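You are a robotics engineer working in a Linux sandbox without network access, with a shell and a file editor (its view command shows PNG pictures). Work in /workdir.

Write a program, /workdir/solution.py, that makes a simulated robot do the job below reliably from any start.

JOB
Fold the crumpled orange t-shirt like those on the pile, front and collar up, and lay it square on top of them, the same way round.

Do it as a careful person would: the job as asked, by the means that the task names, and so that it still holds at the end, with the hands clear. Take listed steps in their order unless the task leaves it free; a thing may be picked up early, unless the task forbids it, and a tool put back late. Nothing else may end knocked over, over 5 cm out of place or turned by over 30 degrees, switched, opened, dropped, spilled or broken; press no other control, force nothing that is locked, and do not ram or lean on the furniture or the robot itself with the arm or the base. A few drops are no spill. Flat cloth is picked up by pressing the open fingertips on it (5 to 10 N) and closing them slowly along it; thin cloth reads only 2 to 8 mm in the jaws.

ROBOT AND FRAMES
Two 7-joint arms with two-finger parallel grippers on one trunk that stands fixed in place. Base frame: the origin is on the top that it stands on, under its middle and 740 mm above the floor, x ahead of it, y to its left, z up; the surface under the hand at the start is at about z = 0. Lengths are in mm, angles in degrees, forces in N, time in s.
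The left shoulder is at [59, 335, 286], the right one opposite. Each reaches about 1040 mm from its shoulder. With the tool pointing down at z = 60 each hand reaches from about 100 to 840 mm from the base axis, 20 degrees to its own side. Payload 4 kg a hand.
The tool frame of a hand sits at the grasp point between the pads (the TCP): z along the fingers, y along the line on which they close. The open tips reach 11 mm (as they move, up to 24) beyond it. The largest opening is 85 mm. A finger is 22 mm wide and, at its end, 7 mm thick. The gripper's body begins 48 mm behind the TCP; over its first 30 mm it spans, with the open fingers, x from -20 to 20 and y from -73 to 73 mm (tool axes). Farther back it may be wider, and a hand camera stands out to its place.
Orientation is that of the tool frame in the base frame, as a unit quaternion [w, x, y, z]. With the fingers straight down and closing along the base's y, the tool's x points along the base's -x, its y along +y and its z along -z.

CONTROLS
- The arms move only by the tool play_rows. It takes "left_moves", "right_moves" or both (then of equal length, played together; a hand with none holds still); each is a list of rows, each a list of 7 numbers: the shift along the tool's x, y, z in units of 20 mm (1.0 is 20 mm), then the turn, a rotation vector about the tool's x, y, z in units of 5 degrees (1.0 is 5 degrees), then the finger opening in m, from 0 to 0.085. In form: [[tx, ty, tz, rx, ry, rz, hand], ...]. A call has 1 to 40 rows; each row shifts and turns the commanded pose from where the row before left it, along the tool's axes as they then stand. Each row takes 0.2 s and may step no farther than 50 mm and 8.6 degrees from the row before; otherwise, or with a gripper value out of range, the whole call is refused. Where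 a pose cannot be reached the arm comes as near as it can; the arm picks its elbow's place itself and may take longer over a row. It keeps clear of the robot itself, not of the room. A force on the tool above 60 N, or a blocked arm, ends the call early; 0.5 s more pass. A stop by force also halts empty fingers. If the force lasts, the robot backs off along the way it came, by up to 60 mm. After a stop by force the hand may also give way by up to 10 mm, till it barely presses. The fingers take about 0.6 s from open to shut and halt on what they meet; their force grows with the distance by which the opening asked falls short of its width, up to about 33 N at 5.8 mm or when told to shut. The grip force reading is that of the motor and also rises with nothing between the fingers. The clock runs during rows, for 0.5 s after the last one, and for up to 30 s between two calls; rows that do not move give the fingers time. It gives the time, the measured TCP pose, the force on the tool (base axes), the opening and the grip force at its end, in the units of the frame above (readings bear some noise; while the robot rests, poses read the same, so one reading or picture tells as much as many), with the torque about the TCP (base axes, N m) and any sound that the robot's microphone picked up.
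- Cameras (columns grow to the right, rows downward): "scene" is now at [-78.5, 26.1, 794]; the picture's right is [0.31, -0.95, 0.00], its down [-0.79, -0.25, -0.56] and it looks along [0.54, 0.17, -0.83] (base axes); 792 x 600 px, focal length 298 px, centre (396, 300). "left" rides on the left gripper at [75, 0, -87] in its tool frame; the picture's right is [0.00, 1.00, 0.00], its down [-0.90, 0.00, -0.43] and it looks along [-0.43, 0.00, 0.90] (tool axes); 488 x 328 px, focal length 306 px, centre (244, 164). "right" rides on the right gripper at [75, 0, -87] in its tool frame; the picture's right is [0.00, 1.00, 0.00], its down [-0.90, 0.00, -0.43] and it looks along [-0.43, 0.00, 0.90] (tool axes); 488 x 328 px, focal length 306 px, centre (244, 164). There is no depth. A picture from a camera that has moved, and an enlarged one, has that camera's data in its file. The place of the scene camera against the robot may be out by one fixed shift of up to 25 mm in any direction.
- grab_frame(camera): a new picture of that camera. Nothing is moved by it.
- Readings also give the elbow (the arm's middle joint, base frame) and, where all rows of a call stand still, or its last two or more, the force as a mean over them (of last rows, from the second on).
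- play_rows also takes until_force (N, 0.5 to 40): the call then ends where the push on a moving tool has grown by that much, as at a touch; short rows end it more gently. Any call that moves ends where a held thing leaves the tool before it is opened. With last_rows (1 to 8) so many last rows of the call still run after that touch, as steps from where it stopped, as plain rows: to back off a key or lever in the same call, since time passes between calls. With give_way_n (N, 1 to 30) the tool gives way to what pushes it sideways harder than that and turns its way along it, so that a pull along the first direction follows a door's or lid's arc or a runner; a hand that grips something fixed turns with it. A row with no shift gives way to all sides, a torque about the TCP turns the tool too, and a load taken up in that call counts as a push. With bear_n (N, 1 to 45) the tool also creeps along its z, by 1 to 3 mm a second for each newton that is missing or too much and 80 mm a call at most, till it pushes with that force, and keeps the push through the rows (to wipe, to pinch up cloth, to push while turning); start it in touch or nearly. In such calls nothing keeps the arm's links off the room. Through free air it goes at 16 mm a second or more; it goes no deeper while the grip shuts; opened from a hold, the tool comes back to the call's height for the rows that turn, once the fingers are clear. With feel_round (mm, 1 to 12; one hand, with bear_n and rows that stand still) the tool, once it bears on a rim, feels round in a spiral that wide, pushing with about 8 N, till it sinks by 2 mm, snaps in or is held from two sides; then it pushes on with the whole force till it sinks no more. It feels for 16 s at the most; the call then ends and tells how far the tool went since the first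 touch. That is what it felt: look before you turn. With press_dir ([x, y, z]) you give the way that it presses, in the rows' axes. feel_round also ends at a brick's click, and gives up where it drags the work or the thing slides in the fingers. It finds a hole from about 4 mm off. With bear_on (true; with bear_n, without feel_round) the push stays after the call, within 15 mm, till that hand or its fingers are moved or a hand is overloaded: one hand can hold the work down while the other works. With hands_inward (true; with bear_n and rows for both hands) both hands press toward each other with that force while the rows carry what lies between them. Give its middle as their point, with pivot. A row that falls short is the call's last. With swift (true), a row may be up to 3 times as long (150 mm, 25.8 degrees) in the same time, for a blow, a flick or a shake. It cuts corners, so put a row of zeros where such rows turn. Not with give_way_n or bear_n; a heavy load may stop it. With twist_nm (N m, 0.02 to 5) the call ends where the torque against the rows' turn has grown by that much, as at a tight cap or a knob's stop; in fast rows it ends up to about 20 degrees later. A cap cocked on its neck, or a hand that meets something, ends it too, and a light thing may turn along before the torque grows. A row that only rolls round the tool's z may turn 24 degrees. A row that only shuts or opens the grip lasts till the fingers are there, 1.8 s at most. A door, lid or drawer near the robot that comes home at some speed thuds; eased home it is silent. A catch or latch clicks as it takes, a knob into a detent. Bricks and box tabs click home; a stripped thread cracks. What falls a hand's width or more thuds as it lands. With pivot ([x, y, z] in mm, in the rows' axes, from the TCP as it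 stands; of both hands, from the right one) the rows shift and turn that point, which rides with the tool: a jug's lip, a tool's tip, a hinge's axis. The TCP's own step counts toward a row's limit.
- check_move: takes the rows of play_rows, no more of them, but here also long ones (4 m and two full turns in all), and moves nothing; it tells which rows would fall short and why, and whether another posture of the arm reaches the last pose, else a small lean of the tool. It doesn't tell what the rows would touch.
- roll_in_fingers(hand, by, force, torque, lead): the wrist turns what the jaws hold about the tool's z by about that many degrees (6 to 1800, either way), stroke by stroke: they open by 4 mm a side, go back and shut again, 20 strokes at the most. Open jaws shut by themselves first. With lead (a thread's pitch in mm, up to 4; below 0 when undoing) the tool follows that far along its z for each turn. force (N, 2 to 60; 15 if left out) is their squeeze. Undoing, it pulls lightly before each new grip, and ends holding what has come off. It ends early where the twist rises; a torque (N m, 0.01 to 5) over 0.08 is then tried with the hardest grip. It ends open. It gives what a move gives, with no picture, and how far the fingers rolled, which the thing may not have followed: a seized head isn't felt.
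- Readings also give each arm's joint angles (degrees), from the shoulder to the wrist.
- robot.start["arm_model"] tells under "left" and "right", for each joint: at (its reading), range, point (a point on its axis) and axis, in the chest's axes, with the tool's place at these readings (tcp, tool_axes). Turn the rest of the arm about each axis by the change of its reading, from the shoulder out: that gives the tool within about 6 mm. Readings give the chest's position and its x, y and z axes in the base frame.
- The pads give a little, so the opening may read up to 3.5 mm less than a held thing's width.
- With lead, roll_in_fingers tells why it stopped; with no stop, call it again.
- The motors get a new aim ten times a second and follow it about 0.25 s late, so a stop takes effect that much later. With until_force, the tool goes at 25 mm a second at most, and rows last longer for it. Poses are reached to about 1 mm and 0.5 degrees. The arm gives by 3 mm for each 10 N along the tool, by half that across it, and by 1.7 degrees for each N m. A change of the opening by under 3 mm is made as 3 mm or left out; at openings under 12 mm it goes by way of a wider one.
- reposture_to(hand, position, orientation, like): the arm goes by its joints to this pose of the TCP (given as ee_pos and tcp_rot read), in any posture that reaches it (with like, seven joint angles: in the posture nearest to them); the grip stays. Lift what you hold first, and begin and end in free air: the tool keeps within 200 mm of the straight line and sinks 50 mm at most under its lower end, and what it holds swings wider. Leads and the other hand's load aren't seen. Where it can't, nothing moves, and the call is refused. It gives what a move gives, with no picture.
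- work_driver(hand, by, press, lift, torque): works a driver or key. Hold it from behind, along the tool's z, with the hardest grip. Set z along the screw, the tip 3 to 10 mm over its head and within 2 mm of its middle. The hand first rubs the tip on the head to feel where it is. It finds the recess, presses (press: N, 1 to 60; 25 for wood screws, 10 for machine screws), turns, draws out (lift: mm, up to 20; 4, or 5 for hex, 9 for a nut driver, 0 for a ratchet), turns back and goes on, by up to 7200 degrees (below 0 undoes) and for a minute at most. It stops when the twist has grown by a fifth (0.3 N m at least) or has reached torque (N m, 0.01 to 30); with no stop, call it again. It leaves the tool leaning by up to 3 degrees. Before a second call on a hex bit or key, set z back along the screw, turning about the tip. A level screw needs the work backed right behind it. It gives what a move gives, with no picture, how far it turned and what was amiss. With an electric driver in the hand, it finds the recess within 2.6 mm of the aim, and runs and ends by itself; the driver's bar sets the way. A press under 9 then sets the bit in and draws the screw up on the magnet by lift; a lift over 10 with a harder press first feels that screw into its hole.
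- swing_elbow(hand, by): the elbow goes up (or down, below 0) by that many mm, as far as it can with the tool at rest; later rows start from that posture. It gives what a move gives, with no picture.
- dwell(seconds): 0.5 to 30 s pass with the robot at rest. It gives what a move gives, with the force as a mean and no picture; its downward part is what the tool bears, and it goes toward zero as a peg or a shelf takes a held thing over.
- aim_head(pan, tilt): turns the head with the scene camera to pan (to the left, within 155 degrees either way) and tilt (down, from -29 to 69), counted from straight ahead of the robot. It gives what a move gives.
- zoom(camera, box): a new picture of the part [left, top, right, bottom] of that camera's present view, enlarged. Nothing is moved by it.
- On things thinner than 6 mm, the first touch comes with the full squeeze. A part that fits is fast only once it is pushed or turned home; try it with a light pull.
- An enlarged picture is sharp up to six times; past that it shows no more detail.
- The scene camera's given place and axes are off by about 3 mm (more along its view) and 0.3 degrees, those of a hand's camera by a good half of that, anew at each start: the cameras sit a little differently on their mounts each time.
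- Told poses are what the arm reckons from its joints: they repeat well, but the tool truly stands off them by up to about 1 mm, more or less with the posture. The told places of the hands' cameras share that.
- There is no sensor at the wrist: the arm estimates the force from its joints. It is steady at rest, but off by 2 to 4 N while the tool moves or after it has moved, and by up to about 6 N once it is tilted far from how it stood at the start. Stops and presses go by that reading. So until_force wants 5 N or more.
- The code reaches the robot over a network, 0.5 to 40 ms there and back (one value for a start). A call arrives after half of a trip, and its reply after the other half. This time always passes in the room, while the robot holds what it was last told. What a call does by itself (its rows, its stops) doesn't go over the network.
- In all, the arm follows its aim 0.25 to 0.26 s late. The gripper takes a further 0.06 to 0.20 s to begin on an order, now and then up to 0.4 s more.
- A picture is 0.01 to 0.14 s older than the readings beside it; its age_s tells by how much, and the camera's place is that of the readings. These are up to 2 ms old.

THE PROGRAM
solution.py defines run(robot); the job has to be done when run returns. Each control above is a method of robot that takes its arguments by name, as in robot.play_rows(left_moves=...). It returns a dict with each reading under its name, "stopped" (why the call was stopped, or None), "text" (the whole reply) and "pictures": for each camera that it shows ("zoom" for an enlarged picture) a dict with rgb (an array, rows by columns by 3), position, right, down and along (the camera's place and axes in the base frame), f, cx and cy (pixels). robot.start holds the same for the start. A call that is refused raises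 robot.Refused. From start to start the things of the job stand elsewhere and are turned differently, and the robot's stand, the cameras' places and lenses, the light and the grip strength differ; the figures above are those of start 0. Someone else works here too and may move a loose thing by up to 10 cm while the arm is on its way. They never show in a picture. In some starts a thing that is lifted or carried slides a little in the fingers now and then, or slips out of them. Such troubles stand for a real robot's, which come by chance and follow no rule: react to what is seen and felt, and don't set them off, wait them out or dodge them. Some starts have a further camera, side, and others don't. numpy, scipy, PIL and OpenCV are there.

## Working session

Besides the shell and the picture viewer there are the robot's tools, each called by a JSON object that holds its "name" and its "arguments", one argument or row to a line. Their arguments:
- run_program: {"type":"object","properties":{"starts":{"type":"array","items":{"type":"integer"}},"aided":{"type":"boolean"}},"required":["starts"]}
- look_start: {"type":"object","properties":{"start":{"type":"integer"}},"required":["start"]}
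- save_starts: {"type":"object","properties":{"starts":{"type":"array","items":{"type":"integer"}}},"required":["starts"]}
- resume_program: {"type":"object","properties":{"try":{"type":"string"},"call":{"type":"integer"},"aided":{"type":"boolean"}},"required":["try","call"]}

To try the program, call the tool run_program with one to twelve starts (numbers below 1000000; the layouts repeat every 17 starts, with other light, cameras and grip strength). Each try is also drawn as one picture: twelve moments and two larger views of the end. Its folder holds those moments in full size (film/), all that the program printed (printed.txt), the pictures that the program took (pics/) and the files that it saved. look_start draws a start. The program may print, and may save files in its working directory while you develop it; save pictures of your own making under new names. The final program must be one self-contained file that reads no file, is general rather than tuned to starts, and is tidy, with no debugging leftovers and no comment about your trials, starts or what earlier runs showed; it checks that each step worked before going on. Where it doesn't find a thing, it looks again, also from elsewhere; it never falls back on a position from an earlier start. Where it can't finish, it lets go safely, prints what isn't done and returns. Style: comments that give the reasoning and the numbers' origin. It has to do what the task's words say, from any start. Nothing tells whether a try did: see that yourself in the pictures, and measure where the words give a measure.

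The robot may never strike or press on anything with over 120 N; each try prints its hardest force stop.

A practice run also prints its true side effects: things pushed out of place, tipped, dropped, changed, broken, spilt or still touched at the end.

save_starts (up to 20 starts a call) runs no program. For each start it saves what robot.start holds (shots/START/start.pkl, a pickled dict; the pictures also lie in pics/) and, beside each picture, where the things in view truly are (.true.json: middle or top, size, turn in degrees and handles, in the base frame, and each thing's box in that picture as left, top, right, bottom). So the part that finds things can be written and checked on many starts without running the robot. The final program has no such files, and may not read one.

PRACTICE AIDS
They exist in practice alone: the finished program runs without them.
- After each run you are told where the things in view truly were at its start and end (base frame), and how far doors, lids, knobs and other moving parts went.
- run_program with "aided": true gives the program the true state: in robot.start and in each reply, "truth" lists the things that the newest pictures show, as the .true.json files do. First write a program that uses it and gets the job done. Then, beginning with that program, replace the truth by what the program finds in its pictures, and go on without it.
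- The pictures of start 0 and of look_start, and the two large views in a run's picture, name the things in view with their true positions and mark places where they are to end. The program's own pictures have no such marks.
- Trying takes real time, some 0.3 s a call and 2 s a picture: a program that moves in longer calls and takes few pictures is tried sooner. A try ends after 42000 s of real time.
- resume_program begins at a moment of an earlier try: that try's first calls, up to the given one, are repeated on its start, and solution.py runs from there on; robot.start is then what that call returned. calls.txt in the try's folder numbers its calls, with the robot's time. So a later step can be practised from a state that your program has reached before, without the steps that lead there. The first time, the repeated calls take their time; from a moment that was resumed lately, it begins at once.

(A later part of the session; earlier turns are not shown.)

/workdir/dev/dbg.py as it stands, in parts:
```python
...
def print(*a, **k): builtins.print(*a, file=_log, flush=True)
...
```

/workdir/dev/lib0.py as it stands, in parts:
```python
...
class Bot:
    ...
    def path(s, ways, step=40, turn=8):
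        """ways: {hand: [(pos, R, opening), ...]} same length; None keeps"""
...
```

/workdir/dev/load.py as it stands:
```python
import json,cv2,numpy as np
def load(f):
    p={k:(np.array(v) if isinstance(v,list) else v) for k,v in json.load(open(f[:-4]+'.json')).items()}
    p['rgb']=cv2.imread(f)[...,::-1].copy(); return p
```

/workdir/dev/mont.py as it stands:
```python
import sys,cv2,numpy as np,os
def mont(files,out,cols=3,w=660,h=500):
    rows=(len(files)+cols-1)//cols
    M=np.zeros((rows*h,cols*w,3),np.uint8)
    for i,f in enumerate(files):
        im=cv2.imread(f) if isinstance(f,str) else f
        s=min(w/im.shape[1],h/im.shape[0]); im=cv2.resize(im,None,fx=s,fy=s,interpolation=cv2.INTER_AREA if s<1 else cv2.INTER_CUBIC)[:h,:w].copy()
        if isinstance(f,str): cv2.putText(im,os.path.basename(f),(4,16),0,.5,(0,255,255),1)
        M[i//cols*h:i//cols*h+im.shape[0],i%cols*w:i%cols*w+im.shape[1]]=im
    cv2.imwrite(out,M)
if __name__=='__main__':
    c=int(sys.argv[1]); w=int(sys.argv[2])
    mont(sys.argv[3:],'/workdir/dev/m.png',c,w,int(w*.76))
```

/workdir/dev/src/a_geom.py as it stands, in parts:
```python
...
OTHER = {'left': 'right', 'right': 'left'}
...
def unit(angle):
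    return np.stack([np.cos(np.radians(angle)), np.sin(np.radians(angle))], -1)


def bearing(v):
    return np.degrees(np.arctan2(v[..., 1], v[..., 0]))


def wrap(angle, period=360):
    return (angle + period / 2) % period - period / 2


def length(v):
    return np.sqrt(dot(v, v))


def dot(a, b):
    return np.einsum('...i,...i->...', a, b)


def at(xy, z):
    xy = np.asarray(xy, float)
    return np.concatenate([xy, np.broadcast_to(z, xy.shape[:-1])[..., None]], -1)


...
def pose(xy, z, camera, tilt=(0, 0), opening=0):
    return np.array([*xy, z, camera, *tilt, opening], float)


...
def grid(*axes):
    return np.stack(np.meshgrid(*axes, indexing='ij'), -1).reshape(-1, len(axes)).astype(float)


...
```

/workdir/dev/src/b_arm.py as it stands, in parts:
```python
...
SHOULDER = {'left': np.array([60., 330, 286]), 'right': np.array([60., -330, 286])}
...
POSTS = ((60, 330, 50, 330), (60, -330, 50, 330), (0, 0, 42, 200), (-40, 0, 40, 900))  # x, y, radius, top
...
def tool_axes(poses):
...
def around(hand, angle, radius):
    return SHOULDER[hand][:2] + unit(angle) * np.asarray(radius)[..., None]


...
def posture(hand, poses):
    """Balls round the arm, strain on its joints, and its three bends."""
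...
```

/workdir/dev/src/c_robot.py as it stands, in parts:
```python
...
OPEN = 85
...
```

```bash
cd /workdir; for k in 0 9 19; do grep -v pic runs/018_start$k/log.txt | cut -c1-220; done; python3 dev/mont.py 6 330 $(ls runs/018_start0/pics/*.png | tail -12) $(ls runs/018_start9/pics/*.png | tail -12) $(ls runs/018_start19/pics/*.png | tail -12)
```

```text
#1 [1s t=2.1 cpu0.0] play4  [341,502,341] F[-1,3,-1] o85.3 g0 q[-2,2,31,98,-1,80,-146] | [279,-82,341] F[0,0,1] o85.3 g0 q[52,3,4,97,0,80,132]
#2 [6s t=10.1 cpu0.0] repo0  [391,484,450] F[0,3,-4] o85.3 g0 q[-24,-11,1,95,0,71,0] | [279,-83,341] F[0,0,2] o85.3 g0 q[52,3,4,97,0,80,132]
#3 [11s t=18.2 cpu0.0] repo0  [391,484,450] F[1,2,-4] o85.3 g0 q[-24,-11,1,95,0,71,0] | [391,-176,450] F[0,1,0] o85.3 g0 q[26,-11,1,95,0,71,1]
#4 [13s t=21.9 cpu0.0] play12  [326,14,518] F[0,2,-1] o85.3 g0 q[8,-11,-30,86,-12,69,12] | [324,-646,520] F[2,0,1] o85.3 g0 q[-7,-13,30,87,14,70,-12]
#7 [15s t=24.9 cpu0.0] play8  [474,330,520] F[0,2,-3] o85.3 g0 q[-14,-9,-10,86,-4,68,4] | [473,-331,519] F[1,-1,1] o85.3 g0 q[12,-10,10,86,3,69,-3]
#10 [18s t=27.8 cpu0.0] play8  [353,621,519] F[-1,2,-1] o85.3 g0 q[-31,-10,10,87,4,68,-3] | [352,-38,518] F[0,-1,0] o85.3 g0 q[33,-10,-9,86,-3,68,3]
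#13 [20s t=29.8 cpu0.0] play4  [263,534,461] F[0,3,-2] o85.3 g0 q[-31,-10,11,88,2,92,-3] | [264,-126,461] F[0,0,0] o85.3 g0 q[33,-10,-9,88,-2,92,3]
#16 [22s t=31.8 cpu0.0] play6  [349,330,461] F[-1,3,-3] o85.3 g0 q[-13,-10,-9,88,-2,92,3] | [348,-330,460] F[0,1,1] o85.3 g0 q[14,-11,11,88,2,92,-3]
#19 [24s t=34.1 cpu0.0] play8  [204,80,462] F[1,1,-1] o85.3 g0 q[8,-12,-36,87,-10,93,14] | [204,-580,462] F[2,0,2] o85.3 g0 q[-8,-15,36,89,12,94,-15]
#1 [2s t=2.3 cpu0.1] play5  [306,110,341] F[-1,0,1] o85.2 g0 q[44,3,3,97,0,80,139] | [371,-438,341] F[-1,1,0] o85.2 g0 q[37,-4,64,103,-8,75,-151]
#2 [7s t=10.8 cpu0.0] repo0  [391,176,450] F[0,0,2] o85.2 g0 q[27,-11,1,95,1,71,0] | [371,-438,341] F[-1,1,0] o85.2 g0 q[37,-4,64,103,-8,75,-151]
#3 [12s t=19.1 cpu0.0] repo0  [391,176,450] F[0,0,2] o85.2 g0 q[27,-11,1,95,0,71,0] | [406,-447,450] F[-1,0,0] o85.2 g0 q[-18,-11,1,95,0,71,0]
#4 [13s t=21.4 cpu0.0] play5  [326,14,520] F[-1,1,3] o85.2 g0 q[36,-10,-10,86,-4,69,4] | [327,-646,519] F[1,-1,0] o85.2 g0 q[-30,-11,15,87,6,68,-5]
#7 [16s t=24.4 cpu0.0] play8  [475,328,520] F[0,-1,0] o85.2 g0 q[14,-10,10,87,4,68,-4] | [473,-332,520] F[-1,1,-1] o85.2 g0 q[-8,-10,-6,86,-2,68,2]
#10 [18s t=27.4 cpu0.0] play8  [354,623,518] F[1,0,0] o85.2 g0 q[-5,-12,29,87,12,70,-10] | [352,-38,519] F[-1,0,0] o85.2 g0 q[8,-10,-27,86,-11,69,10]
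#13 [20s t=29.6 cpu0.0] play4  [263,534,461] F[0,0,1] o85.2 g0 q[-6,-13,28,89,8,92,-10] | [263,-125,460] F[-1,1,0] o85.2 g0 q[8,-11,-27,87,-6,92,9]
#16 [22s t=32.2 cpu0.0] play6  [349,331,461] F[-1,0,1] o85.2 g0 q[11,-10,8,88,2,92,-2] | [348,-329,460] F[-1,2,0] o85.2 g0 q[-9,-10,-6,88,-2,92,2]
#19 [24s t=35.3 cpu0.0] play8  [204,80,462] F[-1,0,2] o85.2 g0 q[36,-10,-17,88,-4,92,6] | [206,-581,462] F[-1,1,-1] o85.2 g0 q[-31,-11,21,88,5,92,-7]
#1 [1s t=1.6 cpu0.1] play5  [304,108,341] F[1,-1,2] o85.2 g0 q[28,3,-14,97,1,79,137] | [348,-491,341] F[1,1,1] o85.2 g0 q[5,2,36,98,-1,80,-149]
#2 [6s t=9.2 cpu0.0] repo0  [391,176,450] F[0,1,-1] o85.2 g0 q[24,-10,-1,95,0,71,1] | [349,-491,341] F[1,1,1] o85.2 g0 q[5,2,36,98,-1,80,-149]
#3 [11s t=17.4 cpu0.0] repo0  [391,176,450] F[0,1,-1] o85.2 g0 q[24,-11,-1,95,0,71,1] | [391,-485,450] F[1,1,2] o85.2 g0 q[-23,-11,2,95,0,71,0]
#4 [12s t=19.7 cpu0.0] play5  [326,14,519] F[0,1,-2] o85.2 g0 q[33,-10,-12,86,-5,68,4] | [327,-646,520] F[1,2,2] o85.2 g0 q[-32,-10,13,87,5,68,-4]
#7 [15s t=22.7 cpu0.0] play8  [475,328,521] F[0,0,0] o85.2 g0 q[12,-10,8,86,4,68,-3] | [473,-332,518] F[2,2,2] o85.2 g0 q[-11,-9,-8,86,-3,68,3]
#10 [17s t=25.7 cpu0.0] play8  [352,623,518] F[0,0,1] o85.2 g0 q[-5,-12,29,87,12,70,-10] | [353,-37,519] F[-1,-1,0] o85.2 g0 q[4,-11,-29,86,-12,69,11]
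#13 [19s t=28.0 cpu0.0] play4  [264,535,461] F[2,1,2] o85.2 g0 q[-5,-13,28,89,8,92,-10] | [263,-126,461] F[1,0,-1] o85.2 g0 q[5,-11,-29,87,-7,93,10]
#16 [21s t=30.6 cpu0.0] play6  [348,330,460] F[-1,2,2] o85.2 g0 q[11,-10,8,88,2,92,-2] | [347,-329,460] F[0,0,0] o85.2 g0 q[-12,-10,-8,88,-2,92,3]
#19 [23s t=33.0 cpu0.0] play8  [204,81,461] F[1,2,1] o85.2 g0 q[34,-10,-19,88,-5,92,7] | [204,-580,462] F[0,2,0] o85.2 g0 q[-34,-12,19,89,5,92,-6]
```

View /workdir/dev/m.png

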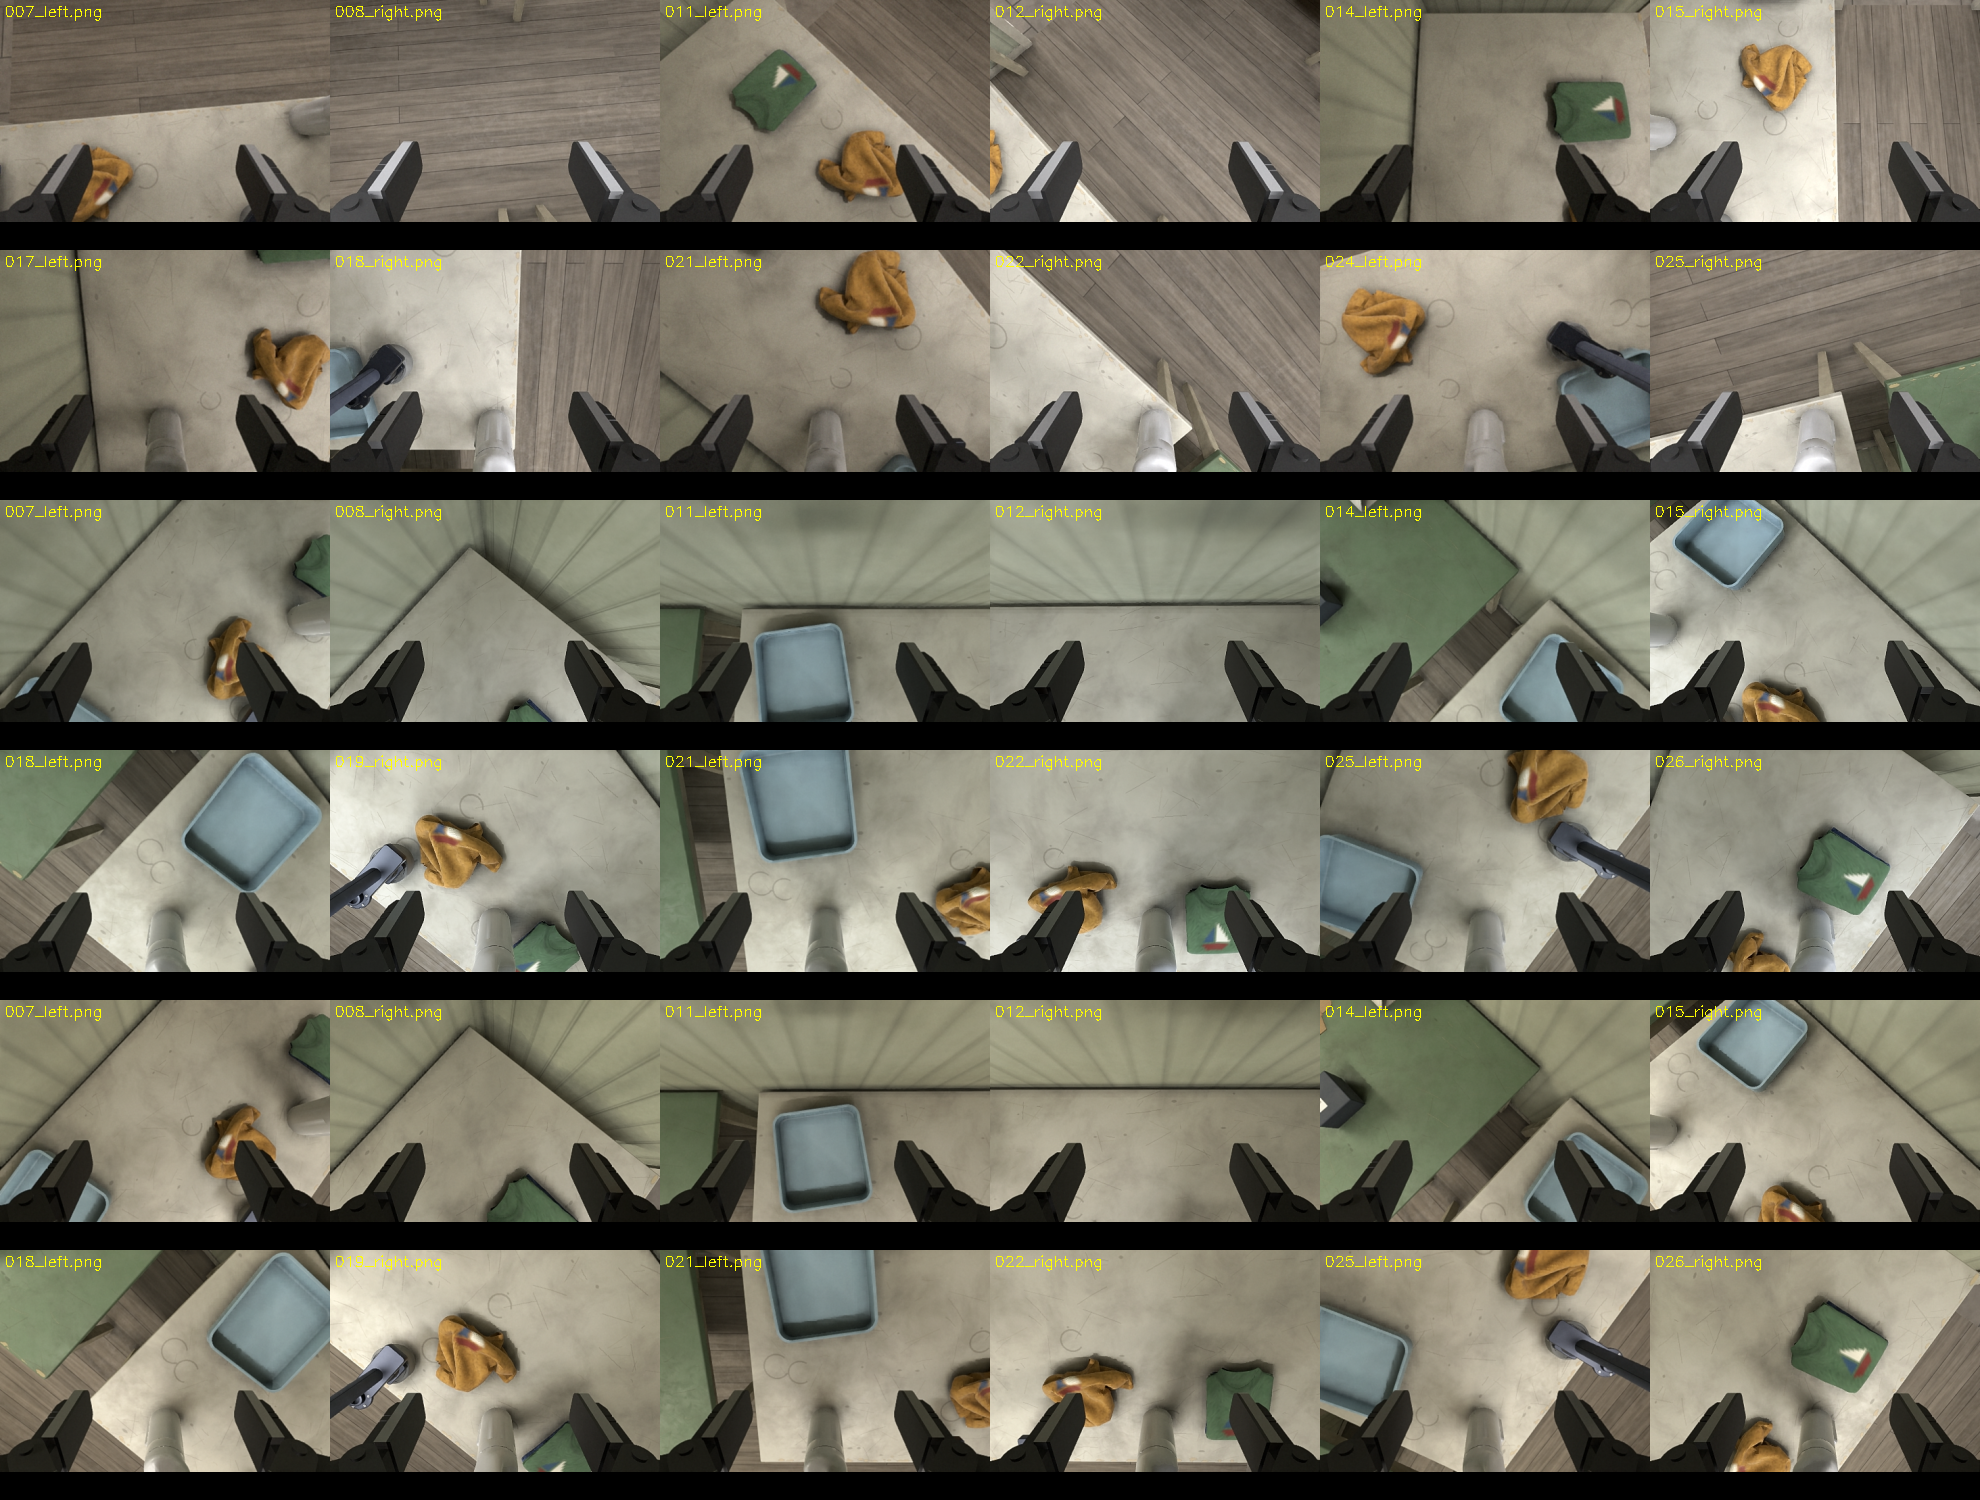

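```bash
cd /workdir/dev/src
cat > d_view.py <<'E'
# ------------------------------------------------------------------- views
# All seeing is done with the hand cameras, whose places are known best.  Their
# pictures are mapped onto a plan of the table: row = y, column = x.
CELL, PLAN_ORIGIN, PLAN_SIZE = 2., np.array([-600., -1200]), (900, 1200)
# Picture axes in the tool frame: right, down, along.
CAMERA_AXES = np.array([[0, 1, 0], [-.9017, 0, -.4323], [-.4323, 0, .9017]])


def cells_to_mm(cells):
    return PLAN_ORIGIN + CELL * np.asarray(cells, float)


def look_up(plan, xy):
    """Values of a plan at points; those outside it get the value at its rim."""
    column, row = np.moveaxis(np.clip(np.rint((xy - PLAN_ORIGIN) / CELL), 0, np.array(PLAN_SIZE) - 1).astype(int), -1, 0)
    return plan[row, column]


def filled(polygon):
    plan = np.zeros(PLAN_SIZE[::-1], np.uint8)
    return cv2.fillPoly(plan, [np.rint((polygon - PLAN_ORIGIN) / CELL).astype(np.int32)], 1) > 0


def distance_to(mask):
    return CELL * cv2.distanceTransform((~mask).astype(np.uint8), cv2.DIST_L2, 5)


def outlines(mask, least):
    """Outer outlines of the patches of at least this area, largest first."""
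    found = cv2.findContours(mask.astype(np.uint8), cv2.RETR_EXTERNAL, cv2.CHAIN_APPROX_NONE)[0]
    found = sorted(found, key=cv2.contourArea, reverse=True)
    return [cells_to_mm(c[:, 0]) for c in found if cv2.contourArea(c) * CELL ** 2 >= least]


def area(outline):
    return cv2.contourArea(outline.astype(np.float32))


def behind_fingers(across, down, opening):
    """Whether a line of sight (its slopes in the picture) meets the hand's own fingers."""
    inner = opening / 2 / 125 - .02
    knuckles = (down > .27) & (abs(across) > inner)
    return (down > .1 - (OPEN - opening) / 2500) & (abs(across) > inner) & (abs(across) < inner + .16 + down) | knuckles


class View:
    """A picture of a hand camera, without the parts that show the robot itself."""

    def __init__(self, picture, hand, poses):
        self.eye, self.focal = np.array(picture['position'], float), picture['f']
        self.axes = np.array([picture[k] for k in ('right', 'down', 'along')], float)
        # Pixel indices name pixel centres, half a pixel in from the picture's own coordinates.
        self.centre = np.array([picture['cx'], picture['cy']]) - .5
        self.colour = cv2.GaussianBlur(picture['rgb'].astype(np.float32), (0, 0), .8) + 1
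        rows, columns = np.indices(self.colour.shape[:2])
        hidden = behind_fingers((columns - self.centre[0]) / self.focal, (rows - self.centre[1]) / self.focal,
                                poses[hand][6]).astype(np.uint8)
        for centre, radius in zip(*obstructions(hand, poses)):
            slopes = self.axes @ (centre - self.eye)
            if slopes[2] > radius:
                size = self.focal * radius * length(slopes) / slopes[2] ** 2
                cv2.circle(hidden, tuple(int(v) for v in self.centre + self.focal * slopes[:2] / slopes[2]), int(size), 1, -1)
        self.valid = hidden == 0
        red, green, blue = np.moveaxis(self.colour, -1, 0)
        # Ratios of the channels hold in light and shade.  Orange cloth has at most
        # 45 % as much blue as red; the table and the wooden floor have over 60 %.
        self.orange = (blue < .45 * red) & (green > .42 * red) & (green < .8 * red) & (red > 25)

    def plan(self, image, height=0):
        """An image of this view on the plan, taken to lie at that height; 0 where it is not seen."""
        steps = np.stack([(CELL, 0, 0), (0, CELL, 0), at(PLAN_ORIGIN, height) - self.eye], 1)
        lens = np.array([[self.focal, 0, self.centre[0]], [0, self.focal, self.centre[1]], [0, 0, 1]])
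        return cv2.warpPerspective(image.astype(np.float32), lens @ self.axes @ steps, PLAN_SIZE,
                                   flags=cv2.INTER_LINEAR | cv2.WARP_INVERSE_MAP)

    def seen(self, height=0):
        return self.plan(self.valid, height) > .99


def obstructions(hand, poses):
    """Centres and radii of balls that cover what a hand's camera may see of the robot."""
    centres, radii = [], []
    for x, y, radius, top in POSTS:
        for z in range(0, top, 35):
            centres.append((x, y, z))
            radii.append(radius + 12)
    other = poses[OTHER[hand]]
    balls = posture(OTHER[hand], other)[0]
    chain = np.array([SHOULDER[OTHER[hand]], *balls[:8]])
    _, y, z = tool_axes(other)
    fingers = [other[:3] - back * z + side * (other[6] / 2 + 5) * y for back in (8, 30, 52) for side in (-1, 1)]
    centres += [*chain, *(chain[1:] + chain[:-1]) / 2, *balls[8:], *fingers]
    radii += [62] * 17 + [38] * 4 + [18] * 6
    return np.array(centres, float), np.array(radii, float)


E
cd ..; cat > off.py <<'E'
import sys, glob, json, numpy as np, cv2, re, importlib
sys.path.insert(0, '/workdir/dev')
from load import load
from mont import mont
def build(*parts):
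    src = ''.join(open(f).read() for p in parts for f in sorted(glob.glob(f'/workdir/dev/src/{p}_*.py')))
    g = {}; exec(compile(src, 'sol', 'exec'), g); import types; return types.SimpleNamespace(**g), g
def sweep_views(S, d):
    fs = sorted(f for f in glob.glob(d + '/pics/*.png') if '000_' not in f); out = []
    P = ((-50, 420, 510, 35), (0, 420, 510, 35), (45, 420, 510, 35), (45, 290, 450, 10), (0, 290, 450, 10), (-60, 290, 450, 10))
    for i, f in enumerate(fs):
        hd, r, z, lean = P[i // 2]
        poses = {h: S.pose(S.around(h, hd, r), z, hd, S.unit(hd) * lean, 85) for h in S.HANDS}
        out.append(S.View(load(f), 'left' if 'left' in f else 'right', poses))
    return out
def show(a):
    "plan -> x up, y left"
    return np.ascontiguousarray(np.swapaxes(a, 0, 1)[::-1, ::-1])
E
cat > t4.py <<'E'
from off import *
S, g = build('[a-d]')
ims = []; ms = []
for k in (0, 9, 19, 29):
    V = sweep_views(S, f'../runs/018_start{k}')
    n = sum(v.seen().astype('f') for v in V)
    col = sum(v.plan(v.colour) * v.seen()[..., None] for v in V) / np.maximum(n, 1)[..., None]
    ims.append(show(col[..., ::-1].astype('u1')))
    if k in (0, 9): ms += [(v.colour * (.4 + .6 * v.valid[..., None]))[..., ::-1].astype('u1') for v in V]
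mont(ims, 'm.png', 2, 990, 740); mont(ms, 'm1.png', 6, 330, 225)
E
python3 t4.py
```

```text
(no output)
```

View /workdir/dev/m.png

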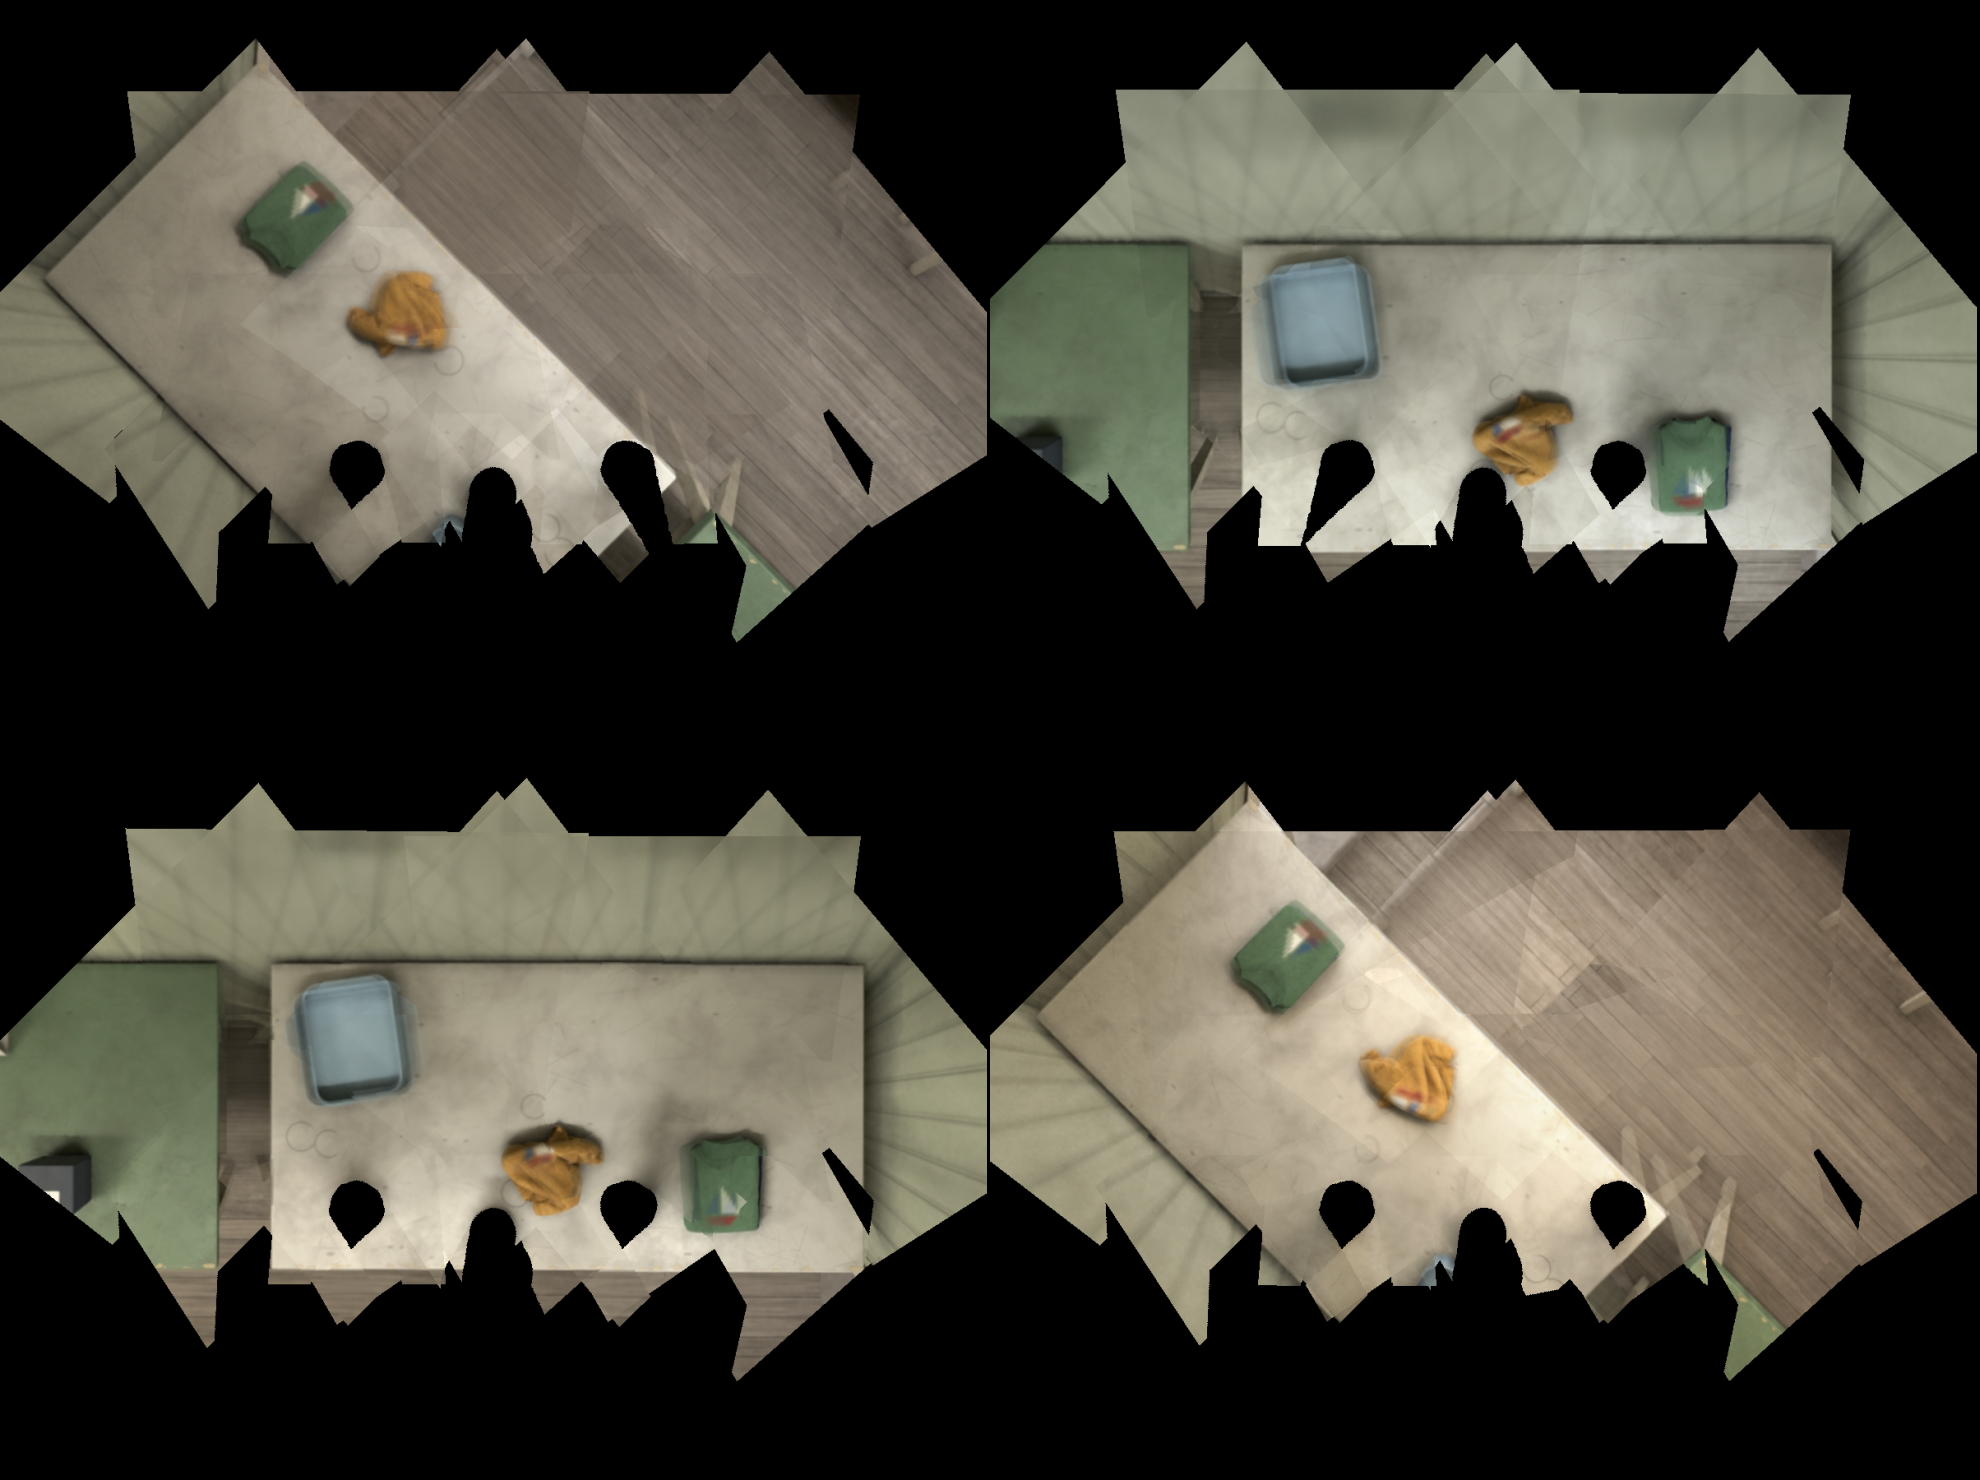

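View /workdir/dev/m1.png

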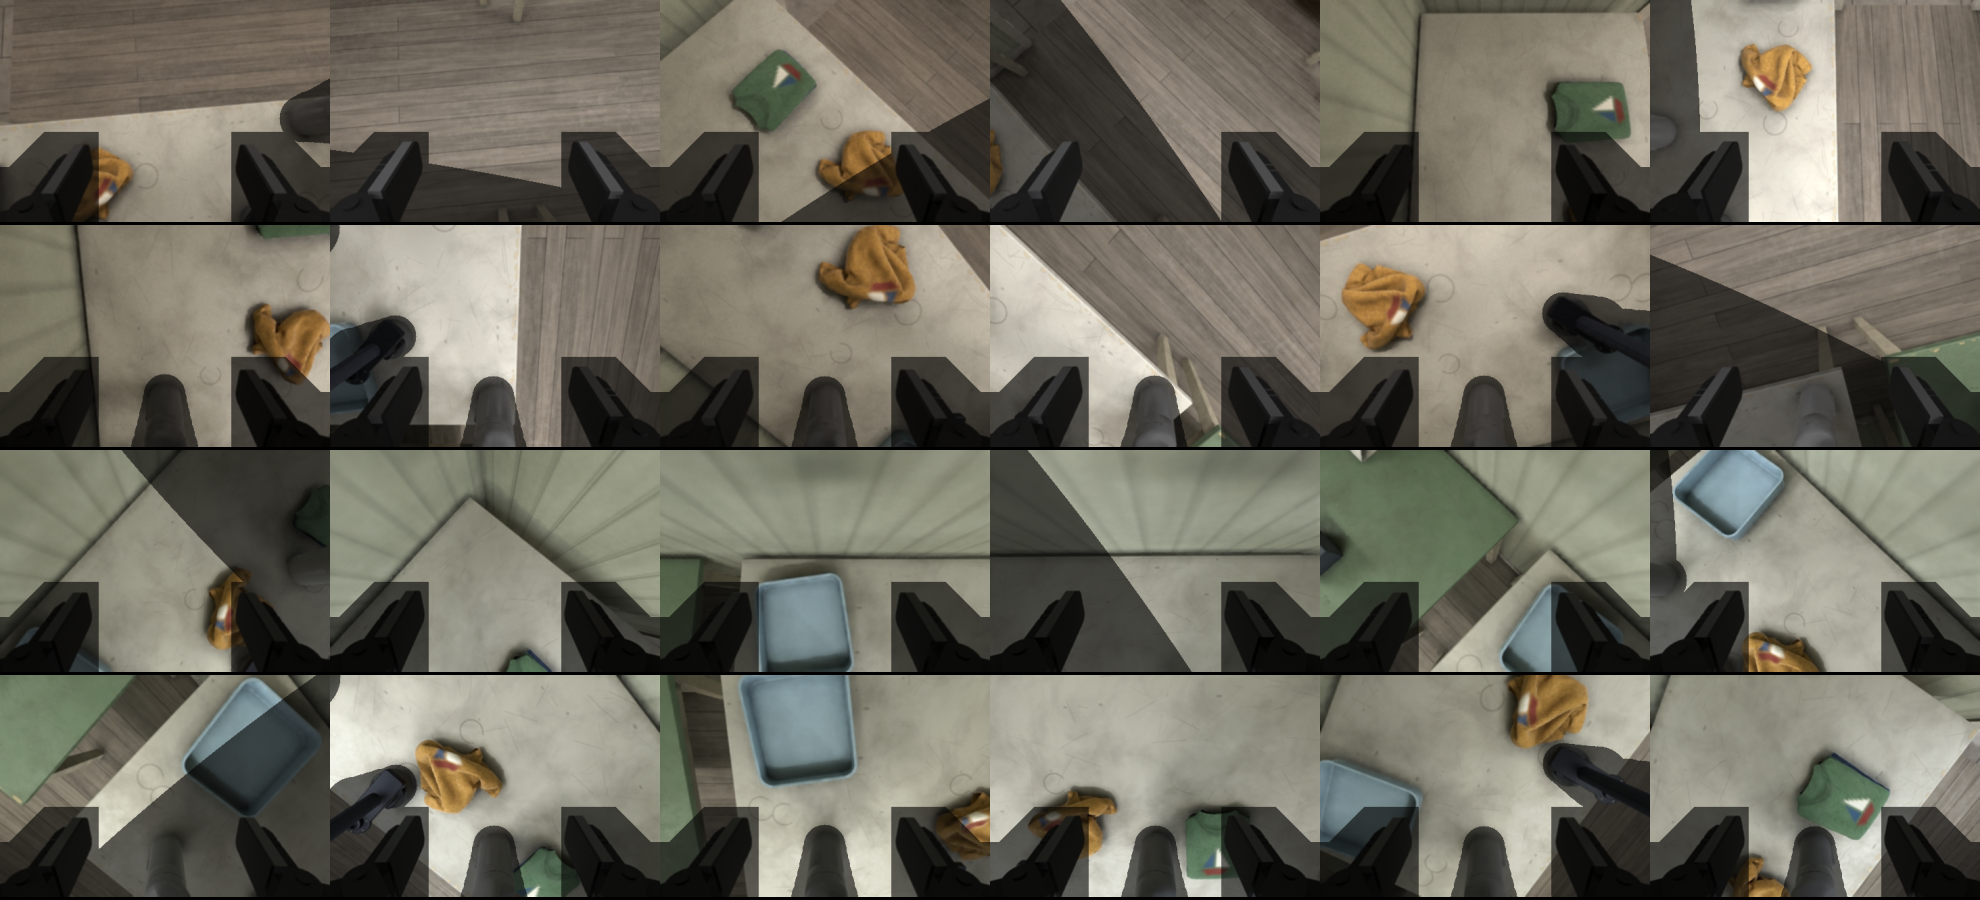

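```bash
cd /workdir/dev/src
python3 - <<'E'
s=open('d_view.py').read()
a=s.index('def behind_fingers'); b=s.index('class View')
s=s[:a]+'''def unhidden(hand, poses, eye, axes, rays):
    """Which lines of sight of a hand's camera miss its own fingers and the rest of the robot."""
    rays = rays / length(rays)[..., None]
    slopes = rays @ np.swapaxes(axes, -1, -2)
    across, down = np.moveaxis(slopes[..., :2] / np.maximum(slopes[..., 2:], 1e-3), -1, 0)
    # The fingers rise from the lower edge of the picture; their tips are 125 mm from the lens.
    opening = poses[hand][6]
    beside = abs(across) - opening / 2 / 125 + .01
    hidden = (down > .125 - (OPEN - opening) / 1200) & (beside > 0) & (beside < .08 + down)
    centres, radii = obstructions(hand, poses)
    centres = centres - eye[..., None, :]
    grazing = np.sqrt(np.maximum(dot(centres, centres) - radii ** 2, 0))
    return ~hidden & (rays @ np.swapaxes(centres, -1, -2) < grazing[..., None, :]).all(-1)


'''+s[b:]
a=s.index('        rows, columns = np.indices'); b=s.index('        red, green, blue')
s=s[:a]+'''        height, width = self.colour.shape[:2]
        rays = at(grid(range(2, width, 4), range(2, height, 4)) - self.centre, self.focal) @ self.axes
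        clear = unhidden(hand, poses, self.eye, self.axes, rays).reshape(len(range(2, width, 4)), -1).T
        self.valid = cv2.resize(clear.astype(np.float32), (width, height)) > .9
'''+s[b:]
open('d_view.py','w').write(s)
E
cat > e_room.py <<'E'
# -------------------------------------------------------------------- room

def blend(views, image_of, height=0):
    """Mean of an image over the views on the plan, and where any of them sees."""
    total, count = 0, 0
    for view in views:
        seen = view.seen(height)
        total, count = total + (view.plan(image_of(view), height).T * seen.T).T, count + seen
    return (total.T / np.maximum(count, 1).T).T, count > 0


def find_table(views):
    """The table's four edges as (outward normal, offset), and those of them that are walls.

    An edge lies in the table's plane, so it falls on the same line in all views,
    and it is darker on its outer side: the floor, or the shadow in the seam to a
    wall.  Beyond a seam it gets bright again, and that tells the walls.
    """
    slope, count = 0, 0
    for view in views:
        shade = cv2.GaussianBlur(view.plan(np.log(view.colour.sum(-1))), (0, 0), 1.5)
        seen = cv2.erode(view.seen().astype(np.uint8), np.ones((11, 11)))
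        slope, count = slope + np.stack(np.gradient(shade)[::-1], -1) * seen[..., None], count + seen
    darker = -slope / np.maximum(count, 1)[..., None] / CELL
    rows, columns = np.nonzero(length(darker) > .008)       # 0.8 % a mm: above stains and soft shadows
    points, normals = cells_to_mm(np.c_[columns, rows]), bearing(darker[rows, columns])
    feet = np.array(POSTS, float)[:3, :2]

    def line(angle):
        offsets = points[abs(wrap(normals - angle)) < 12] @ unit(angle)
        votes, bins = np.histogram(offsets, np.arange((feet @ unit(angle)).max() + 35, 1500, 4))
        votes = np.convolve(votes, (1, 2, 1), 'same')
        return votes.max(), bins[votes.argmax()] + 2

    turn = max(np.arange(0, 90, .5), key=lambda a: sum(line(a + side)[0] for side in (0, 90, 180, 270)))
    edges = [(unit(turn + side), line(turn + side)[1]) for side in (0, 90, 180, 270)]
    corners = np.array([n * d + m * e for (n, d), (m, e) in zip(edges, edges[1:] + edges[:1])])
    light, seen = blend(views, lambda view: view.colour.sum(-1))
    walls = []
    for (normal, offset), a, b in zip(edges, np.roll(corners, 1, 0), corners):
        spots = np.linspace(a, b, 60)[:, None] + np.array([4, 8, 12, 60])[:, None] * normal
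        values = look_up(light, spots)[look_up(seen, spots).all(1)]
        print('seam', len(values), len(values) and np.median(values[:, :3].min(1) / values[:, 3]).round(2), round(float(bearing(normal)), 1), offset)
        if len(values) > 10 and np.median(values[:, :3].min(1) / values[:, 3]) < .85:
            walls.append((normal, offset))
    return corners, walls


E
cd ..; cat > t4.py <<'E'
from off import *
import time
S, g = build('[a-e]')
ims = []; ms = []
for k in (0, 3, 6, 14, 21, 29, 2, 9, 11, 19, 26, 43):
    V = sweep_views(S, f'../runs/018_start{k}'); t=time.time()
    print(k); c, w = S.find_table(V); print(time.time()-t)
    col, seen = S.blend(V, lambda v: v.colour)
    col = np.ascontiguousarray(col[..., ::-1].astype('u1')); cv2.polylines(col, [((c - S.PLAN_ORIGIN) / 2).astype('i')], True, (0, 0, 255), 2)
    ims.append(show(col))
    if k in (0, 9): ms += [(v.colour * (.4 + .6 * v.valid[..., None]))[..., ::-1].astype('u1') for v in V]
mont(ims, 'm.png', 4, 495, 370); mont(ms, 'm1.png', 6, 330, 225)
E
python3 t4.py
```

```text
0
seam 17 0.74 45.0 1140.7716446627535
seam 32 0.32 135.0 399.91883092036784
seam 23 1.06 -135.0 287.9188309203678
seam 53 1.0 -45.0 340.7716446627536
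1.2878451347351074
3
seam 16 0.75 45.0 1144.7716446627535
seam 32 0.37 135.0 395.91883092036784
seam 24 1.07 -135.0 287.9188309203678
seam 52 0.98 -45.0 344.7716446627536
1.2087764739990234
6
seam 16 0.71 45.0 1144.7716446627535
seam 32 0.33 135.0 399.91883092036784
seam 23 1.07 -135.0 287.9188309203678
seam 52 1.01 -45.0 344.7716446627536
1.227243185043335
14
seam 60 0.71 45.0 1088.7716446627535
seam 30 0.3 135.0 399.91883092036784
seam 11 1.04 -135.0 339.9188309203678
seam 55 1.07 -45.0 340.7716446627536
1.2070519924163818
21
seam 15 0.75 45.0 1144.7716446627535
seam 32 0.29 135.0 403.91883092036784
seam 23 1.11 -135.0 291.9188309203678
seam 53 1.03 -45.0 340.7716446627536
1.1387333869934082
29
seam 17 0.8 45.0 1140.7716446627535
seam 32 0.4 135.0 395.91883092036784
seam 23 1.09 -135.0 287.9188309203678
seam 53 1.0 -45.0 344.7716446627536
1.2745325565338135
2
seam 60 0.47 0.0 653.0
seam 51 0.98 90.0 539.0
seam 24 0.97 180.0 93.0
seam 57 0.56 -90.0 899.0
1.280813217163086
9
seam 60 0.42 0.0 601.0
seam 50 0.97 90.0 587.0
seam 12 0.99 180.0 141.0
seam 49 0.57 -90.0 847.0
1.1903622150421143
11
seam 60 0.37 0.0 653.0
seam 52 0.96 90.0 535.0
seam 24 1.0 180.0 89.0
seam 57 0.52 -90.0 895.0
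1.3169128894805908
19
seam 60 0.33 0.0 653.0
seam 51 0.94 90.0 539.0
seam 24 1.02 180.0 93.0
seam 57 0.51 -90.0 899.0
1.2418365478515625
26
seam 60 0.36 0.0 601.0
seam 51 0.95 90.0 587.0
seam 14 1.0 180.0 141.0
seam 50 0.44 -90.0 847.0
1.169459342956543
43
seam 60 0.42 0.0 601.0
seam 50 0.96 90.0 587.0
seam 12 1.0 180.0 145.0
seam 50 0.55 -90.0 847.0
1.1955673694610596
```

View /workdir/dev/m.png

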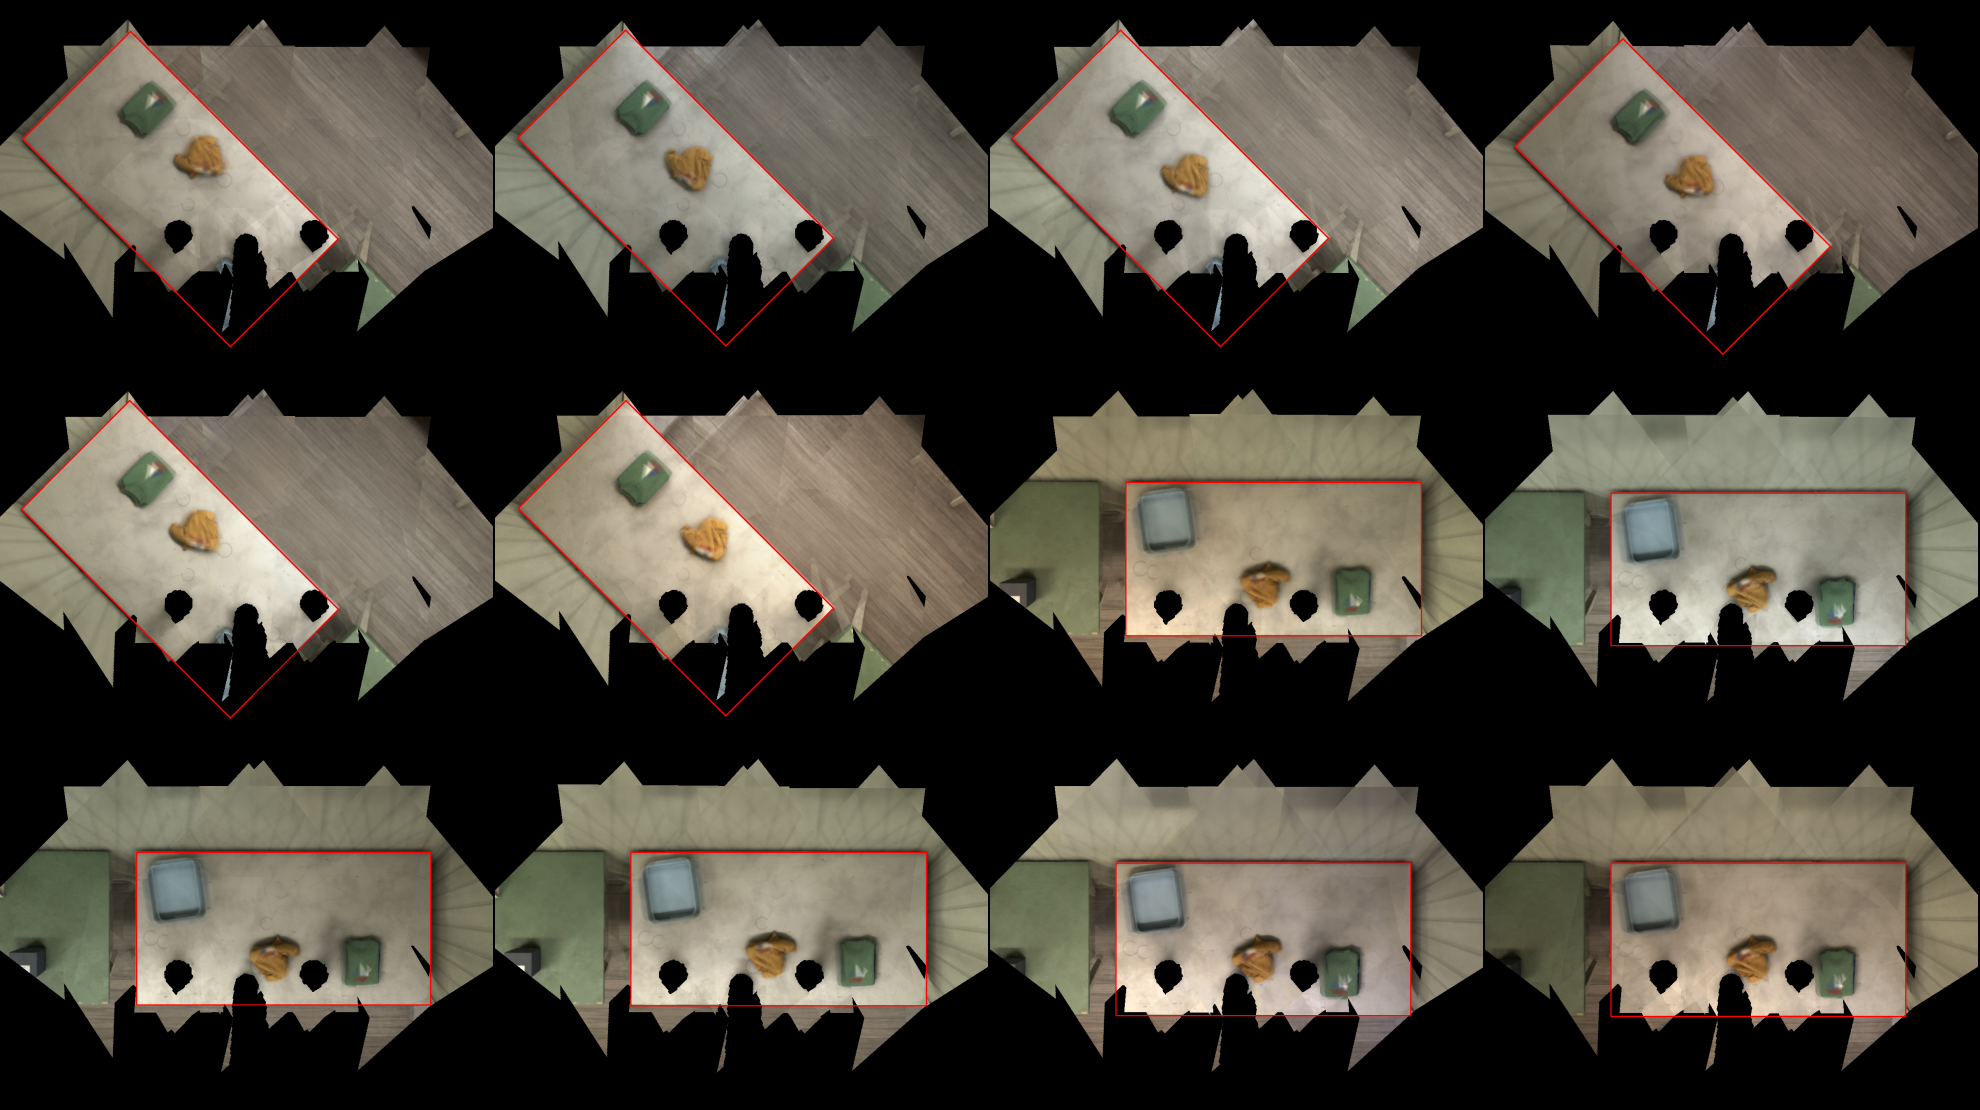

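```bash
cd /workdir; cut -c1-175 runs/009_start2/log.txt | head -70; grep -h -B1 "held" runs/009_start*/log.txt | cut -c1-200; grep -h dist runs/009_start*/log.txt
```

```text
cut: runs/009_start2/log.txt: No such file or directory
grep: runs/009_start*/log.txt: No such file or directory
grep: runs/009_start*/log.txt: No such file or directory
```

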